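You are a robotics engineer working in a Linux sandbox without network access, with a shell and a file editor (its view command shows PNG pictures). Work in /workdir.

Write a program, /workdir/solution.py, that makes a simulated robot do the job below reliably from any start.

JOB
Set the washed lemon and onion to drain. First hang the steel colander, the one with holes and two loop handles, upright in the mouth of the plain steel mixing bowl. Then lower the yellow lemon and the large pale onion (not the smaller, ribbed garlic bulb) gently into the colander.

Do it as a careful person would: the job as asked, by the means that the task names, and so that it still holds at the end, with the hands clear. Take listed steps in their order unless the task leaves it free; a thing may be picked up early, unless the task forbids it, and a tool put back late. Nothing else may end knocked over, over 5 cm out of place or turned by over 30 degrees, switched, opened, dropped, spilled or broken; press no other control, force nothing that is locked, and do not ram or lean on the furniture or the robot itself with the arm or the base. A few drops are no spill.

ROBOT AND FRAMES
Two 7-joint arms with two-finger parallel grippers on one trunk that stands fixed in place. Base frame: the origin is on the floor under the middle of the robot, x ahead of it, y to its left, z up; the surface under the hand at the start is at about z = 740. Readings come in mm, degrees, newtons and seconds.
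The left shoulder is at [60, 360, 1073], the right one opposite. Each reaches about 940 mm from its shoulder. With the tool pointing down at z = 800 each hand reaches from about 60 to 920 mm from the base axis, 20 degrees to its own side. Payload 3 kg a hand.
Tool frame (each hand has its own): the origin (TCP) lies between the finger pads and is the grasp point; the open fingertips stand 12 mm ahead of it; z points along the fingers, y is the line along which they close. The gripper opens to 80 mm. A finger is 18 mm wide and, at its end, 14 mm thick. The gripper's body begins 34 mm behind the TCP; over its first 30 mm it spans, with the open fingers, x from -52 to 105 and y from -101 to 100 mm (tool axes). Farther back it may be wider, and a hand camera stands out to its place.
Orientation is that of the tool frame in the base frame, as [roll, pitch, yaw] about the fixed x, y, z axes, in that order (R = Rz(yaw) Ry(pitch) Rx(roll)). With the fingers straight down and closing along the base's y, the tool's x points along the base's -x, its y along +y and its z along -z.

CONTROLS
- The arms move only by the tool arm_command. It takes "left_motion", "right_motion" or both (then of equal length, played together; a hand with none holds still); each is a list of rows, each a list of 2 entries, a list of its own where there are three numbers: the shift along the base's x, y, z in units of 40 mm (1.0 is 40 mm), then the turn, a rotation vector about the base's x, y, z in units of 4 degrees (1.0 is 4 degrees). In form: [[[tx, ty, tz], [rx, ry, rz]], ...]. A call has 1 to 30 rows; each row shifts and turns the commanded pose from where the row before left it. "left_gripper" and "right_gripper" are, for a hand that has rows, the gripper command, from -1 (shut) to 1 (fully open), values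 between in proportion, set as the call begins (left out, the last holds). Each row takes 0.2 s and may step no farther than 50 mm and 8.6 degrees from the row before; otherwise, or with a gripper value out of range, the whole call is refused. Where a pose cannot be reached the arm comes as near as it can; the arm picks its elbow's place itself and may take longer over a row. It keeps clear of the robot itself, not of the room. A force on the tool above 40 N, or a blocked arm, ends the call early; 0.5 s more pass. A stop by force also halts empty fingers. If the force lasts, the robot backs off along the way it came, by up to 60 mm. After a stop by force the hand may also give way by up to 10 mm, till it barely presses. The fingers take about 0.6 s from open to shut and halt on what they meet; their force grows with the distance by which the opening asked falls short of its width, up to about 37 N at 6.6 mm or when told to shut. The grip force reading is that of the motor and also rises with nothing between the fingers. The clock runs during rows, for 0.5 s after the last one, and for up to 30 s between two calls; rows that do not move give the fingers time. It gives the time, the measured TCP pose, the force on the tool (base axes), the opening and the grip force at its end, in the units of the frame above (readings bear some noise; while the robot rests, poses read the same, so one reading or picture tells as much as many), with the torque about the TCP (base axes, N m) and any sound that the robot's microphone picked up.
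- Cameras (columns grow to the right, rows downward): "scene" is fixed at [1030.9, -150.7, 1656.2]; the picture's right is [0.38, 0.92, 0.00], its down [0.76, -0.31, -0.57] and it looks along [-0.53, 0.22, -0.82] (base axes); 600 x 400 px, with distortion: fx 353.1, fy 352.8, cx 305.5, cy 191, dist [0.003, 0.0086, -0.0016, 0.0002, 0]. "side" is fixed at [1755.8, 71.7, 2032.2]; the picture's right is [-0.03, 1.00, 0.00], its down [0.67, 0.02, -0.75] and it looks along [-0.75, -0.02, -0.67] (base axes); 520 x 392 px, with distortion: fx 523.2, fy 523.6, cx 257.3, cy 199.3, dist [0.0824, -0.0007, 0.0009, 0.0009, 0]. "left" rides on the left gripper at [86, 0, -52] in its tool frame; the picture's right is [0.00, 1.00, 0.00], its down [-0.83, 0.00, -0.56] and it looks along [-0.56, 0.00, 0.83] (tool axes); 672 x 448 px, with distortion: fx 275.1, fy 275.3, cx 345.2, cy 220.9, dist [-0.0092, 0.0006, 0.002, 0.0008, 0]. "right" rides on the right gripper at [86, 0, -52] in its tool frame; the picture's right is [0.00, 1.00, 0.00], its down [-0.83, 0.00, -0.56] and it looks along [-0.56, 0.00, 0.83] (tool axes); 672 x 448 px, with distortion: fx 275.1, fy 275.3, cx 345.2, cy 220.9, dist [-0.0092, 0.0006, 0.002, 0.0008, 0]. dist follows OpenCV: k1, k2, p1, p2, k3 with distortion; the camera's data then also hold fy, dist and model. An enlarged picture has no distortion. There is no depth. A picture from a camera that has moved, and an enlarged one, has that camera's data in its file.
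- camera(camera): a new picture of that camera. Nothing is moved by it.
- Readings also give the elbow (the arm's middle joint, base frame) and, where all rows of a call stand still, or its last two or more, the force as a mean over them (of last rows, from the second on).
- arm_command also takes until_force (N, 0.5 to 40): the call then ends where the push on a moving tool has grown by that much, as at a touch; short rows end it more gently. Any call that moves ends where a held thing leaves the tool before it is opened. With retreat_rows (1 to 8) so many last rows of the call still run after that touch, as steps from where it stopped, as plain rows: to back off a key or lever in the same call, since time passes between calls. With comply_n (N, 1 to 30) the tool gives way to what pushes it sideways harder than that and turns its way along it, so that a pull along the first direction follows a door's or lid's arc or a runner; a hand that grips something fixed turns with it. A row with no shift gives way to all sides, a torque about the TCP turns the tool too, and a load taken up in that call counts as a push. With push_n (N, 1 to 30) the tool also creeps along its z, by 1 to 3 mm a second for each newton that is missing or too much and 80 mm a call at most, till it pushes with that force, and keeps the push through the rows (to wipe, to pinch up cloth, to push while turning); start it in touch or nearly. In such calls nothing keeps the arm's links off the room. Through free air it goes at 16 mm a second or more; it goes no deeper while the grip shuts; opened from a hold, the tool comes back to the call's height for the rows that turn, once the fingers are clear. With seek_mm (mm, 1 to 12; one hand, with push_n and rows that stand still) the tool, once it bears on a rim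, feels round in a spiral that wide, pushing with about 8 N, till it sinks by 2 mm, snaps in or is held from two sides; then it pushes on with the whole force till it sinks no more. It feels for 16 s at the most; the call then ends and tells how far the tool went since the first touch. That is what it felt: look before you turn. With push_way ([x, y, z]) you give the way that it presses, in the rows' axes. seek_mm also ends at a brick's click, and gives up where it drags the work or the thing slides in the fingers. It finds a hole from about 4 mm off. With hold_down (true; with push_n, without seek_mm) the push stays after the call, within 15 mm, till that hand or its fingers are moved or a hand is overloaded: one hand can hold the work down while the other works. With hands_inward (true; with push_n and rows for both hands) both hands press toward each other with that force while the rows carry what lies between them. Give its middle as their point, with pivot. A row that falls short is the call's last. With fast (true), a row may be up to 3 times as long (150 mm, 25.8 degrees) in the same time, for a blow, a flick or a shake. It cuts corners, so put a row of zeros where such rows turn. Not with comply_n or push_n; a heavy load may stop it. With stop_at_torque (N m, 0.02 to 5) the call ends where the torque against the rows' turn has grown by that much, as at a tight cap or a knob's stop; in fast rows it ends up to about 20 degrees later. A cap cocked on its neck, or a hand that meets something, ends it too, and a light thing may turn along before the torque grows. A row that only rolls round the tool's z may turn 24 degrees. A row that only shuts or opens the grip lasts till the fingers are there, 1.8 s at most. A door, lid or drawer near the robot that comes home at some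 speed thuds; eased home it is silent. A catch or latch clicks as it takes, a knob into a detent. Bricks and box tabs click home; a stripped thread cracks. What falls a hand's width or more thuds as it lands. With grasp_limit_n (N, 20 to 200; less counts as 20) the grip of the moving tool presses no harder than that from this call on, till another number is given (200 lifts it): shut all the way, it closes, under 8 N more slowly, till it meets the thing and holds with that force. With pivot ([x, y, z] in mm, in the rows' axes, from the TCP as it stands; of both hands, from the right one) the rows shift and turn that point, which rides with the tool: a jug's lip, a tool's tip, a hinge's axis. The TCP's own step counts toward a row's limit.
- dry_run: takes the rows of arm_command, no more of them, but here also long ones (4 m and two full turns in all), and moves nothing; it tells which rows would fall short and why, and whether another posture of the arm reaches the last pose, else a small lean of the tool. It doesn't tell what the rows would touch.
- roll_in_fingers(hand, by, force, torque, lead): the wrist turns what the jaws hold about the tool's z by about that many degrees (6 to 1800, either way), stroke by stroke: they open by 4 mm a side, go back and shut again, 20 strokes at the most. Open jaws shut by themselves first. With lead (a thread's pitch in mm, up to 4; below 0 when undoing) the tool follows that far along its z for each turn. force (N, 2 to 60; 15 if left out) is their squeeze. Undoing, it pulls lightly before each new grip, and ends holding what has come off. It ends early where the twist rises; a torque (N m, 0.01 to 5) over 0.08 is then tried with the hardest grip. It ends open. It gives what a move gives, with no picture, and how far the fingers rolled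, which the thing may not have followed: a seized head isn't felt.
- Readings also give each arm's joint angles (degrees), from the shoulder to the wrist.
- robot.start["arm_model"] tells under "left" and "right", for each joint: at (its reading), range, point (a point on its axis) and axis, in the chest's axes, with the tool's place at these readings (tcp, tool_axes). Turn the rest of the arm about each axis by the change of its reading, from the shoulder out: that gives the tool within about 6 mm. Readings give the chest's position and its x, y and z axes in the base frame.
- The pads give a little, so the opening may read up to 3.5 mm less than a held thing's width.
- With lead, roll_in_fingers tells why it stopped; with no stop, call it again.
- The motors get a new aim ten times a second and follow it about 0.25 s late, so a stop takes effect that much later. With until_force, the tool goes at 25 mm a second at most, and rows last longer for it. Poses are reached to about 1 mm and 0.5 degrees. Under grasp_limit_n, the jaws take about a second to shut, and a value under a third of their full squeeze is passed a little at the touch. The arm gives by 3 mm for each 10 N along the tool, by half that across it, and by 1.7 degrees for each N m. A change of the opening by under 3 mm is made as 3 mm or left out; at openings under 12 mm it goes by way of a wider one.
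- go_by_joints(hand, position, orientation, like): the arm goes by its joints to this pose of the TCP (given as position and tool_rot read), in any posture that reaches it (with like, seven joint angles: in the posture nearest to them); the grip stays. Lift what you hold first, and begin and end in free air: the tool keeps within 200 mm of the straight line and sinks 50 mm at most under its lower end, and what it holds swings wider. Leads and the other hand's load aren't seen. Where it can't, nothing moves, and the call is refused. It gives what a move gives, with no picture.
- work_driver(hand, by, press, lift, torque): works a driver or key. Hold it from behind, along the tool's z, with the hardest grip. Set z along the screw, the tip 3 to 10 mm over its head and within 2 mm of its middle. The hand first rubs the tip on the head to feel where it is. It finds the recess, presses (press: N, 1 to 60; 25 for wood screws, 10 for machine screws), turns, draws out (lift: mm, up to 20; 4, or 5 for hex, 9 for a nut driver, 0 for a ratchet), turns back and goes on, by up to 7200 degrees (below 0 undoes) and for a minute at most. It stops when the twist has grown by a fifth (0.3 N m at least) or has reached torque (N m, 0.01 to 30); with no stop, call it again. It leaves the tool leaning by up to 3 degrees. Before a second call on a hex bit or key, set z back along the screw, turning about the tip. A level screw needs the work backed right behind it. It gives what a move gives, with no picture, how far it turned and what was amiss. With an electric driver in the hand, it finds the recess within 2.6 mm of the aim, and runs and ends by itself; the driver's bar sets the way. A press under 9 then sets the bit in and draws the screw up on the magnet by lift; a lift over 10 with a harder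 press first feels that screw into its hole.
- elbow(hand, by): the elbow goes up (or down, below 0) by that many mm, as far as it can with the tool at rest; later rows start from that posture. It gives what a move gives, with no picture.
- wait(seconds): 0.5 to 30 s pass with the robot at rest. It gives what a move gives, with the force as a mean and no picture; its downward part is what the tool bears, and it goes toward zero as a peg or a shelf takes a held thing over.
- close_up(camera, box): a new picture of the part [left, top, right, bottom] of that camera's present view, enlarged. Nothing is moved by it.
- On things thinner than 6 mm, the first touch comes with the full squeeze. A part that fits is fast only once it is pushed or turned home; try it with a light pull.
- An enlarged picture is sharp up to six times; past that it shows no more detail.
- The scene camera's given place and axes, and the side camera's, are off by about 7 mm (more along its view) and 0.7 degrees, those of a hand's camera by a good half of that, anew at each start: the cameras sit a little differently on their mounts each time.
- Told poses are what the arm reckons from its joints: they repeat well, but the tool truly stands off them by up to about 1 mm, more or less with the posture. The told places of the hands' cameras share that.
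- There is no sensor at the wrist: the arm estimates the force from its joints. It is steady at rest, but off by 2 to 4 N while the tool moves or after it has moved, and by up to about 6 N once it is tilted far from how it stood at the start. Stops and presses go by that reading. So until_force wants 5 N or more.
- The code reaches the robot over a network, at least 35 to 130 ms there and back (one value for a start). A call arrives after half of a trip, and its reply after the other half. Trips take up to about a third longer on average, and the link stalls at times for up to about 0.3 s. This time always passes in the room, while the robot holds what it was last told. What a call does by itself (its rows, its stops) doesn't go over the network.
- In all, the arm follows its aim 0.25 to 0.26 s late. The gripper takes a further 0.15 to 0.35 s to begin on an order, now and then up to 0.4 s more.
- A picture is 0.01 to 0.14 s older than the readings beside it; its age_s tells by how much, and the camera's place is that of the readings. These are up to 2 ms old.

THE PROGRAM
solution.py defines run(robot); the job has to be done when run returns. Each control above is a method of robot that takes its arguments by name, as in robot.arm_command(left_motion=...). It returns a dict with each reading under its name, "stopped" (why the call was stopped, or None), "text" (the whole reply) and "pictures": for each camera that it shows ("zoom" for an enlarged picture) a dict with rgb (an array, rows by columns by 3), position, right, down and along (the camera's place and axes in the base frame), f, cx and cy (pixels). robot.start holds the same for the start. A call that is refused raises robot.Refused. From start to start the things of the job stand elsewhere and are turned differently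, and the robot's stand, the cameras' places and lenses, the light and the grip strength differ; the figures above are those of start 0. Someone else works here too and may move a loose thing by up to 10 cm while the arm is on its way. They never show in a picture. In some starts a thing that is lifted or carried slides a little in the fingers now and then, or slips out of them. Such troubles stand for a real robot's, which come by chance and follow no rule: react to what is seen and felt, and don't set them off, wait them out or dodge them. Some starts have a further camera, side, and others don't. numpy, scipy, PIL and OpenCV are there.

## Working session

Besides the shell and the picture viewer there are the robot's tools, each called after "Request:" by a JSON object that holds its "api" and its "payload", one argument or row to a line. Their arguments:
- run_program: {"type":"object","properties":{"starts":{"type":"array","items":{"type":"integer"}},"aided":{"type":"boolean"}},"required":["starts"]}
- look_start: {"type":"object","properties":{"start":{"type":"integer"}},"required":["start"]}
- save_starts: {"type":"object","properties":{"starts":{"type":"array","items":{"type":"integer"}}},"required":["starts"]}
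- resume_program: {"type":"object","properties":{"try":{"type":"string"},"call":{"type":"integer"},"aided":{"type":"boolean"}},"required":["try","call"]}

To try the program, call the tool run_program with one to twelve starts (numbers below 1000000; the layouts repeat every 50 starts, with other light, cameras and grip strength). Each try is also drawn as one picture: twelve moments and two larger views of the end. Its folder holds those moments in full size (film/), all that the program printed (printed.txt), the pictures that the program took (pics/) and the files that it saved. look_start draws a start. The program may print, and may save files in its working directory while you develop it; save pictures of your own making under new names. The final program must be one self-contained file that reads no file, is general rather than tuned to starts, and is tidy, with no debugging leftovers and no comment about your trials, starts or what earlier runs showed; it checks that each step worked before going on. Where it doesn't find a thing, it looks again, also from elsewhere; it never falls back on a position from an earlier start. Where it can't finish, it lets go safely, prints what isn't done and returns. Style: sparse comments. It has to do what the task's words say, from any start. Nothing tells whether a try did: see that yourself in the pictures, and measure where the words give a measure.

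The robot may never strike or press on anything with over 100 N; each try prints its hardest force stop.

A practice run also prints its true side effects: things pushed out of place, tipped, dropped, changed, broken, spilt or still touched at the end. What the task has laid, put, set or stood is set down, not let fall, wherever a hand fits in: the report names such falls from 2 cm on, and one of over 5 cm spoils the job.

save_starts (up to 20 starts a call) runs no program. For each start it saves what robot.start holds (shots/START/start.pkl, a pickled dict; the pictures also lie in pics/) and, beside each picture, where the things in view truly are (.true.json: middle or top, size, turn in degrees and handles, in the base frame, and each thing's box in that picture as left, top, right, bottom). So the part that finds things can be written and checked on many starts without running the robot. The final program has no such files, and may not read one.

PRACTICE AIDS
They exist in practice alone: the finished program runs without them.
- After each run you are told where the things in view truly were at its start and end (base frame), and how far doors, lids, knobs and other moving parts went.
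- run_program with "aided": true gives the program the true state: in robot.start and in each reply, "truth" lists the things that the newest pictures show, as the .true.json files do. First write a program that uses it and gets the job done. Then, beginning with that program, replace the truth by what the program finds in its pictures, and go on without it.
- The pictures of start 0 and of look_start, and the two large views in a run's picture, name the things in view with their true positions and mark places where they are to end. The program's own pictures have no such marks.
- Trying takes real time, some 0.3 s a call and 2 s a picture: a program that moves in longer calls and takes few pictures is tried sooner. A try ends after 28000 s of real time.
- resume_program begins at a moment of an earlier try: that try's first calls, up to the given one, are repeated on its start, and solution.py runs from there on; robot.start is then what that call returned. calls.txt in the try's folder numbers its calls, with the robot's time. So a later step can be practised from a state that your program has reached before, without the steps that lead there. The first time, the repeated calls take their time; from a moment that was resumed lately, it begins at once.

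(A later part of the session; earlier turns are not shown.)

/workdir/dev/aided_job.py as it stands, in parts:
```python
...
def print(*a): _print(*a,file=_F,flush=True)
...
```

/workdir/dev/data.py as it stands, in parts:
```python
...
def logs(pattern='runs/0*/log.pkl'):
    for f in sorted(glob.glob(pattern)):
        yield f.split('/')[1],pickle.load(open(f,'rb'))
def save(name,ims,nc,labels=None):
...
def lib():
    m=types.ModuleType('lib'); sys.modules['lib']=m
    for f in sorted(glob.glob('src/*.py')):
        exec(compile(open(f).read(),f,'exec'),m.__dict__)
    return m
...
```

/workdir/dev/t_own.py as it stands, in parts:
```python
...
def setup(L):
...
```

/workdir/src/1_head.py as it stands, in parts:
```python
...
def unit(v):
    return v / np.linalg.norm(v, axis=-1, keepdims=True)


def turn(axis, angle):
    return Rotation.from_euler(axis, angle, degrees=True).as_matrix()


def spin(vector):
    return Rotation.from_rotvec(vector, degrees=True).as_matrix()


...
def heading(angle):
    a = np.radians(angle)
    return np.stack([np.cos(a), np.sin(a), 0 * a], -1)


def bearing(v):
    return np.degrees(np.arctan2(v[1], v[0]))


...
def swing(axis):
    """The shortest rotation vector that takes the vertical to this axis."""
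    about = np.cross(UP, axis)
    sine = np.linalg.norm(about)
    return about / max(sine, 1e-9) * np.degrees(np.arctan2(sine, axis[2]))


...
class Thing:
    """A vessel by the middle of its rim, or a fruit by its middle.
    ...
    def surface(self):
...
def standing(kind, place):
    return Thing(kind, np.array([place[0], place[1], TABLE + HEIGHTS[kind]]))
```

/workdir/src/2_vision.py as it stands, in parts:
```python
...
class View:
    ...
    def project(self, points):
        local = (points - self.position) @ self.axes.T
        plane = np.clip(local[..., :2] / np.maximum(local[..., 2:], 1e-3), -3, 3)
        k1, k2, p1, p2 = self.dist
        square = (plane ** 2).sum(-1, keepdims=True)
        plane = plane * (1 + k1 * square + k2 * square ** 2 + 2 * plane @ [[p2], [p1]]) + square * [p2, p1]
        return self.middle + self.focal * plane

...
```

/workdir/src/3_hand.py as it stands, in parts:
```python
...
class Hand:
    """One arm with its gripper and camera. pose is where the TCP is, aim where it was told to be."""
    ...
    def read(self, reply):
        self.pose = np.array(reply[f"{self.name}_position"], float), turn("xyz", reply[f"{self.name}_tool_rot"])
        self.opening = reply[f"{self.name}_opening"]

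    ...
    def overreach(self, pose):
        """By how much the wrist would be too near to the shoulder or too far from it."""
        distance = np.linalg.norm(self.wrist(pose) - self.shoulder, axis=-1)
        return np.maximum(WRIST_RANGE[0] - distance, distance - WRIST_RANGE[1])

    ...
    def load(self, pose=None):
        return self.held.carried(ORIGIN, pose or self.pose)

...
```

View /workdir/runs/033_start39/film.png

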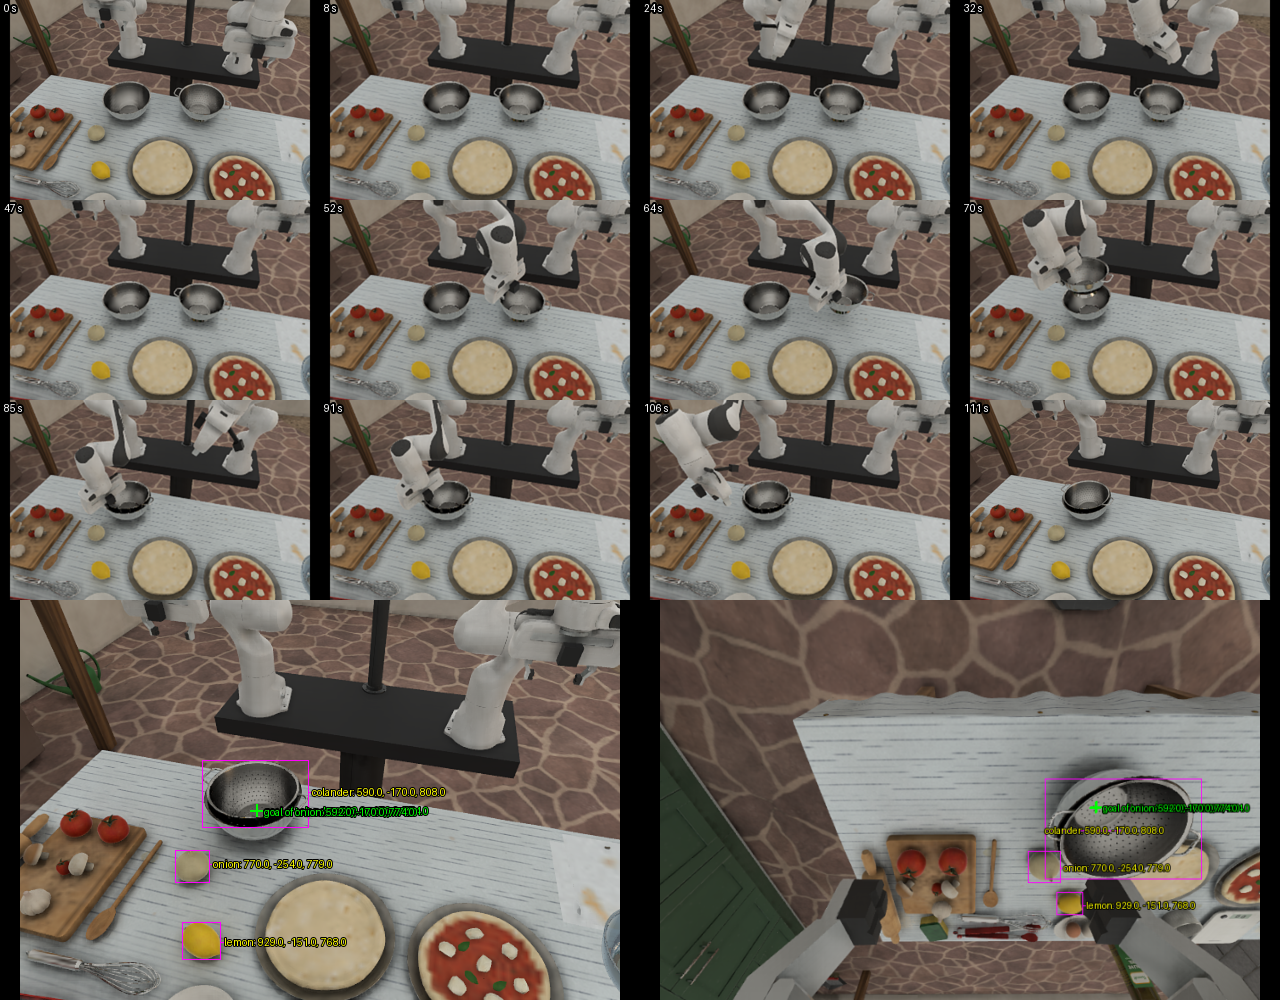

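View /workdir/runs/033_start32/film.png

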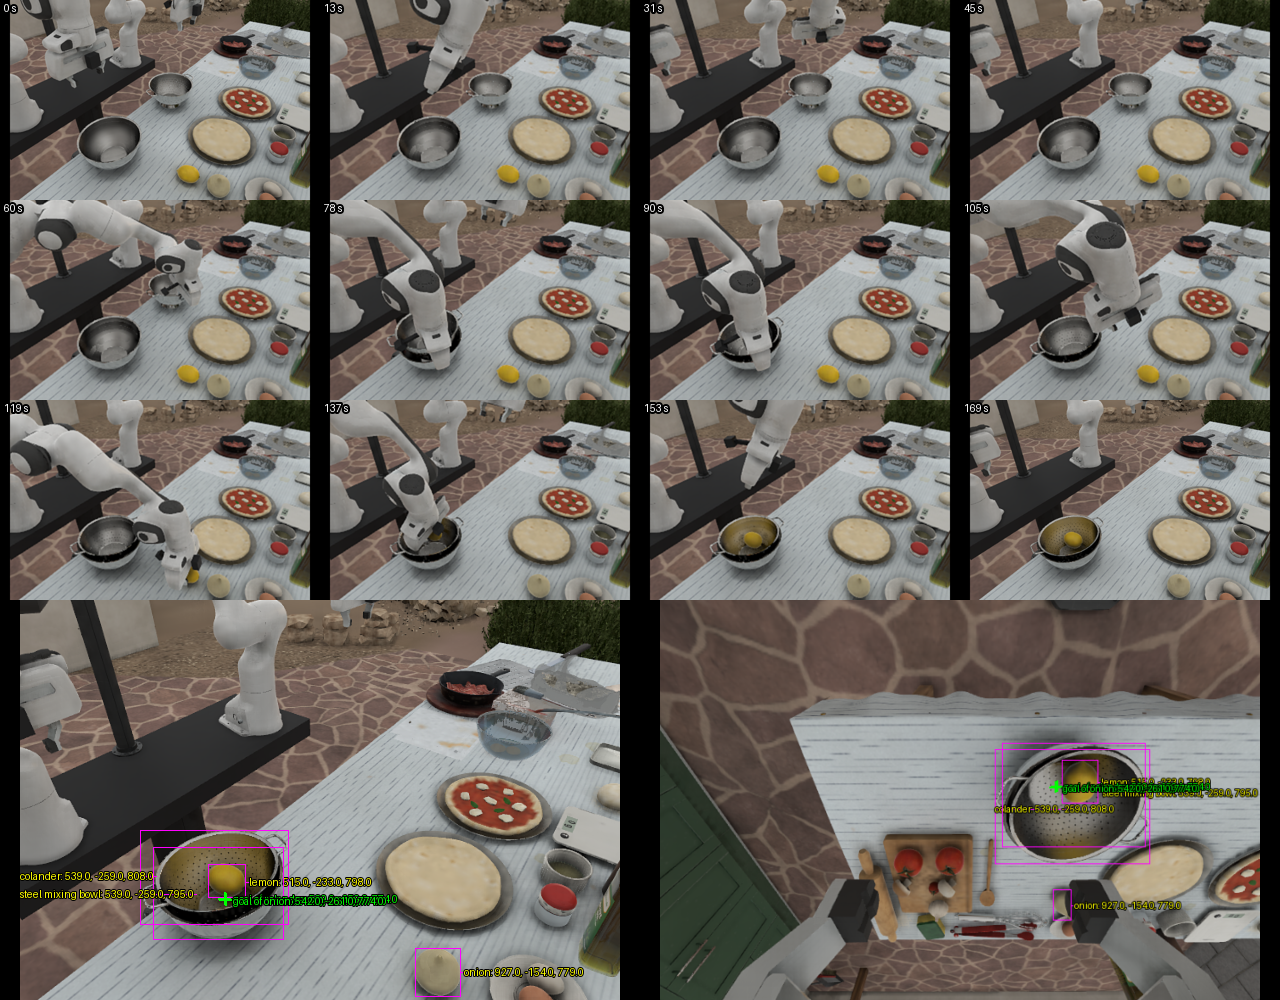

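```bash
cd /workdir && cat > dev/t_far.py <<'EOF'
import sys; sys.path.insert(0,'dev')
from data import *
m=lib()
class R: start=pickle.load(open('shots/0/start.pkl','rb'))
h=m.Hand(R,'right')
def nest(b,yaw,col=True):
    bowl=m.standing('bowl',b); c=m.Thing('colander',bowl.centre+13.5*m.UP,m.turn('z',yaw))
    return np.vstack([bowl.surface()]+([c.surface()+[0,0,5]] if col else []))
def arm_gap(pose,pts):
    wrist=h.wrist(pose); forearm=m.unit(h.shoulder+150*m.UP-wrist); motor=wrist+80*h.side*m.unit(np.cross(forearm,pose[1][:,2])); g=[]
    for end,length in((wrist,300),(motor,120)):
        nearest=end+np.clip((pts-end)@forearm,0,length)[:,None]*forearm
        g.append(np.linalg.norm(pts-nearest,axis=1).min())
    return np.array(g)
if __name__=='__main__':
  for kind,p,yawf,b,cy,other in(('lemon',(929,-151),-106,(590,-170),-100,('onion',(770,-254))),('onion',(927,-154),0,(539,-259),71,None)):
    f=m.standing(kind,p); f.frame=m.turn('z',yawf); out=m.bearing(f.centre-h.shoulder)
    N=nest(b,cy); B=nest(b,cy,False); print(kind)
    for lean in(25,30,35,40,45):
        for side in(-20,-10,0,10,20,30):
            R_=m.spin(m.swing(np.cos(np.radians(lean))*m.UP-np.sin(np.radians(lean))*m.heading(out+side)))@m.DOWN
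            for d in range(0,40):
                pose=(f.centre-d*R_[:,2],R_)
                if h.overreach(pose)<1: break
            print(lean,side,'depth',d,'wrist',h.wrist(pose),'nest',arm_gap(pose,N),'bowl',arm_gap(pose,B),other and arm_gap(pose,m.standing(*other).surface()))
EOF
python3 dev/t_far.py
```

```text
lemon
25 -20 depth 39 wrist [ 750.  -169.2  957.7] nest [103.   85.2] bowl [117.3  99.6] [174.  203.5]
25 -10 depth 39 wrist [ 748.9 -182.   954.9] nest [100.4  89. ] bowl [114.6 103.3] [166.5 200. ]
25 0 depth 39 wrist [ 750.4 -194.   954. ] nest [100.7  96.4] bowl [114.8 110.9] [161.3 198.7]
25 10 depth 39 wrist [ 754.5 -205.3  954.9] nest [104.1 106.9] bowl [118.  121.4] [158.6 199.3]
25 20 depth 39 wrist [ 761.3 -216.1  957.7] nest [110.3 119.5] bowl [124.1 134. ] [158.6 201.8]
25 30 depth 39 wrist [ 770.7 -226.6  961.8] nest [118.7 133.1] bowl [132.6 147.7] [161.  205.5]
30 -20 depth 34 wrist [ 737.7 -170.9  938.1] nest [80.7 57.3] bowl [94.6 71.5] [157.3 187.5]
30 -10 depth 27 wrist [ 739.8 -184.4  928.2] nest [73.  57.9] bowl [86.6 71.9] [142.7 179. ]
30 0 depth 25 wrist [ 742.1 -195.9  925.1] nest [72. 67.] bowl [85.4 80.9] [134.9 176.9]
30 10 depth 27 wrist [ 745.3 -207.3  928.2] nest [77.3 82.3] bowl [90.5 96.3] [133.5 179.6]
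30 20 depth 34 wrist [ 749.6 -220.3  938.1] nest [ 89.4 102.9] bowl [102.6 117.1] [139.4 187.3]
30 30 depth 39 wrist [ 758.4 -233.8  947.9] nest [103.6 123.1] bowl [116.8 137.4] [146.7 195. ]
35 -20 depth 20 wrist [ 733.  -174.1  910.8] nest [54.3 23.3] bowl [67.7 37. ] [132.3 163.7]
35 -10 depth 15 wrist [ 734.2 -187.1  901.5] nest [47.4 27.1] bowl [60.2 40.6] [118.4 158.4]
35 0 depth 14 wrist [ 735.7 -197.5  898.8] nest [46.6 40.8] bowl [59.2 54.1] [111.9 159.1]
35 10 depth 15 wrist [ 739.1 -207.4  901.5] nest [51.7 60.1] bowl [64.2 73.5] [109.8 162.2]
35 20 depth 20 wrist [ 744.  -219.6  910.8] nest [63.7 83.1] bowl [76.2 96.7] [114.  168.8]
35 30 depth 31 wrist [ 750.3 -236.1  927. ] nest [ 83.3 109.3] bowl [ 95.9 123.2] [126.3 180.4]
40 -20 depth 12 wrist [ 728.2 -178.2  889.3] nest [33.7  4.8] bowl [46.3  5.7] [113.  143.5]
40 -10 depth 8 wrist [ 728.7 -190.5  879.1] nest [26.   2.8] bowl [38.5 11.7] [ 98.6 140.4]
40 0 depth 7 wrist [ 729.7 -198.9  875.6] nest [24.6 17.7] bowl [36.7 30.7] [ 91.8 144.9]
40 10 depth 8 wrist [ 732.7 -206.8  879.1] nest [30.1 43.7] bowl [42.  56.6] [ 91.4 150.3]
40 20 depth 12 wrist [ 737.8 -218.1  889.3] nest [42.9 70.2] bowl [54.8 83.4] [ 95.5 156.3]
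40 30 depth 20 wrist [ 745.4 -234.6  904.5] nest [62.4 96.5] bowl [ 74.3 109.9] [104.9 165.7]
45 -20 depth 7 wrist [ 724.3 -183.4  871.1] nest [16.8  5.2] bowl [28.9  5.2] [ 96.8 124.9]
45 -10 depth 4 wrist [ 724.  -195.   859.3] nest [8.  0.3] bowl [19.6  2.7] [ 81.8 124.4]
45 0 depth 4 wrist [ 723.4 -200.4  855.2] nest [5.2 1.1] bowl [16.5  9.9] [ 76.  133.7]
45 10 depth 4 wrist [ 726.4 -205.   859.3] nest [11.1 32.7] bowl [22.3 45.2] [ 76.3 142.3]
45 20 depth 7 wrist [ 732.  -215.2  871.1] nest [25.1 62.6] bowl [36.4 75.4] [ 81.7 147.2]
45 30 depth 14 wrist [ 740.1 -232.9  887.4] nest [46.  89.2] bowl [ 57.3 102.2] [ 89.6 155. ]
onion
25 -20 depth 39 wrist [ 748.  -171.7  958.5] nest [126.9 114.5] bowl [141.4 136.7] None
25 -10 depth 39 wrist [ 746.8 -184.5  955.7] nest [122.6 118.5] bowl [137.1 139.1] None
25 0 depth 39 wrist [ 748.3 -196.5  954.8] nest [120.9 126.5] bowl [135.4 144.9] None
25 10 depth 39 wrist [ 752.4 -207.8  955.7] nest [121.9 137.9] bowl [136.5 153.2] None
25 20 depth 39 wrist [ 759.1 -218.7  958.5] nest [125.6 149.2] bowl [140.3 163.2] None
25 30 depth 39 wrist [ 768.5 -229.2  962.6] nest [131.6 159.8] bowl [146.3 174.1] None
30 -20 depth 29 wrist [ 738.2 -173.6  934.5] nest [103.8  86.2] bowl [117.8 108.9] None
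30 -10 depth 23 wrist [ 739.7 -186.8  925.5] nest [94.9 88.1] bowl [108.8 109.2] None
30 0 depth 21 wrist [ 741.9 -198.   922.5] nest [91.7 98. ] bowl [105.6 116.6] None
30 10 depth 23 wrist [ 745.  -209.   925.5] nest [ 94.2 114.1] bowl [108.2 129.2] None
30 20 depth 29 wrist [ 749.5 -221.4  934.5] nest [102.4 131.8] bowl [116.5 145.3] None
30 30 depth 39 wrist [ 756.2 -236.3  948.7] nest [115.8 150.3] bowl [130.1 164.3] None
35 -20 depth 16 wrist [ 733.2 -176.8  908.3] nest [80.1 55.8] bowl [93.6 78.9] None
35 -10 depth 12 wrist [ 733.8 -189.5  899.8] nest [71.4 60.8] bowl [84.8 82.4] None
35 0 depth 10 wrist [ 735.8 -199.4  896.3] nest [67.9 74.7] bowl [81.3 93.7] None
35 10 depth 12 wrist [ 738.5 -209.2  899.8] nest [70.7 95.5] bowl [ 84.1 110.4] None
35 20 depth 16 wrist [ 743.7 -220.8  908.3] nest [ 78.6 115.5] bowl [ 92.2 128.5] None
35 30 depth 26 wrist [ 750.1 -236.6  923.7] nest [ 92.9 135.2] bowl [106.7 148.8] None
40 -20 depth 8 wrist [ 728.7 -180.9  887. ] nest [60.6 27.4] bowl [73.7 50.8] None
40 -10 depth 5 wrist [ 728.5 -192.9  877.6] nest [51.1 34.8] bowl [64.  56.9] None
40 0 depth 4 wrist [ 729.5 -200.9  874.1] nest [47.4 54.6] bowl [60.4 74.4] None
40 10 depth 5 wrist [ 732.3 -208.5  877.6] nest [50.4 81.7] bowl [63.4 96.5] None
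40 20 depth 8 wrist [ 737.8 -219.2  887. ] nest [ 59.1 104.9] bowl [ 72.3 117.4] None
40 30 depth 16 wrist [ 745.1 -235.3  902.3] nest [ 73.5 124.4] bowl [ 86.9 137.6] None
45 -20 depth 3 wrist [ 725.  -186.2  869.1] nest [44.2  5. ] bowl [56.7 22.2] None
45 -10 depth 1 wrist [ 724.  -197.4  857.9] nest [33.2  9. ] bowl [45.5 30.1] None
45 0 depth 1 wrist [ 723.4 -202.4  853.9] nest [28.8 36.4] bowl [41.3 56.9] None
45 10 depth 1 wrist [ 726.2 -206.6  857.9] nest [32.8 73.1] bowl [45.1 87.6] None
45 20 depth 3 wrist [ 732.1 -216.1  869.1] nest [42.9 98.7] bowl [ 55.6 110.9] None
45 30 depth 10 wrist [ 740.  -233.5  885.4] nest [ 57.9 117.6] bowl [ 71.1 130.5] None
```

```bash
cd /workdir && cat > dev/t_arm.py <<'EOF'
import sys; sys.path.insert(0,'dev')
from t_own import *
from scipy.spatial.transform import Rotation as Ro
start=pickle.load(open('shots/0/start.pkl','rb'))
def fk(name,q):
    M=start['arm_model'][name]; P=np.array(M['point'],float); A=np.array(M['axis'],float); t=np.array(M['tcp'],float)
    for i in range(7):
        R=Ro.from_rotvec(A[i]*(q[i]-M['at'][i]),degrees=True).as_matrix()
        P[i+1:]=P[i]+(P[i+1:]-P[i])@R.T; A[i+1:]=A[i+1:]@R.T; t=P[i]+R@(t-P[i])
    return P+[0,0,1073],A,t+[0,0,1073]
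class R: start=start
if __name__=='__main__':
  ims=[]
  for name,L in logs(sys.argv[1]):
    C,A=setup(L)
    for i,v in enumerate(A):
        if v is None or not v.tag.startswith('rev') or v.pose[0][2]<1050 or v.read[v.cam+'_opening']<79: continue
        o='left' if v.cam=='right' else 'right'
        P,X,t=fk(o,v.read[o+'_joint angles']); h=m.Hand(R,o); h.read(v.read)
        W=P[4]; k=3
        im=cv2.resize(v.rgb,None,fx=k,fy=k,interpolation=cv2.INTER_CUBIC).clip(0,255).astype(np.uint8)
        mot=W+80*h.side*m.unit(np.cross(-X[4],h.pose[1][:,2]))
        for r,col in((55,(0,255,0)),(68,(255,0,0))):
            mask=np.zeros(im.shape[:2],np.uint8)
            for end,l in((W,300),(mot,120)):
                ball=m.unit(np.random.default_rng(0).normal(size=(600,3)))*r
                cv2.fillConvexPoly(mask,cv2.convexHull(((v.project(np.vstack([end+ball,end-l*X[4]+ball]))+.5)*k).astype(np.int32)),1)
            cv2.drawContours(im,cv2.findContours(mask,cv2.RETR_EXTERNAL,cv2.CHAIN_APPROX_NONE)[0],-1,col,1)
        c=(v.project(W)*k).astype(int); c=np.clip(c,300,[im.shape[1]-300,im.shape[0]-300])
        ims.append(im[c[1]-300:c[1]+300,c[0]-300:c[0]+300]); print(name,i,o,W-h.wrist(h.pose))
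  save('a',ims[:9],3)
EOF
python3 dev/t_arm.py 'runs/026_start10[012]/log.pkl'
```

```text
026_start100 14 left [ 0.8  1.1 -0.7]
026_start101 14 left [ 0.9  1.2 -0. ]
026_start102 14 left [-0.5 -1.1  0.8]
```

View /workdir/view/a.png

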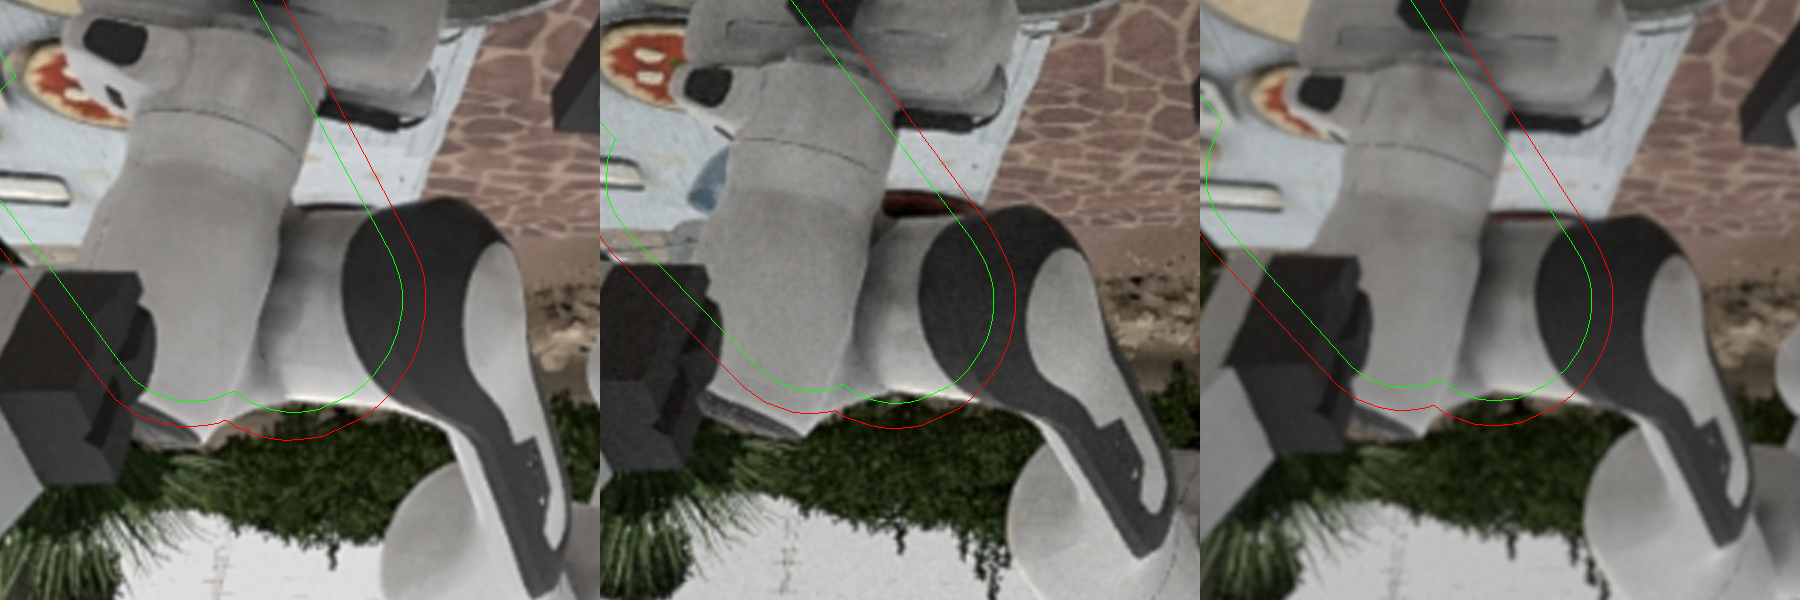

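```bash
cd /workdir && sed -i 's/        W=P\[4\]; k=3/        W=P[4]; k=2; X[4]*=np.sign(X[4]@(W-P[3]))/; s/ or v.read\[v.cam+._opening.\]<79: continue/ or v.read[v.cam+"_opening"]<70: continue/' dev/t_arm.py && python3 dev/t_arm.py 'runs/026_start10[012]/log.pkl'
```

```text
026_start100 14 left [ 0.8  1.1 -0.7]
026_start101 14 left [ 0.9  1.2 -0. ]
026_start102 14 left [-0.5 -1.1  0.8]
```

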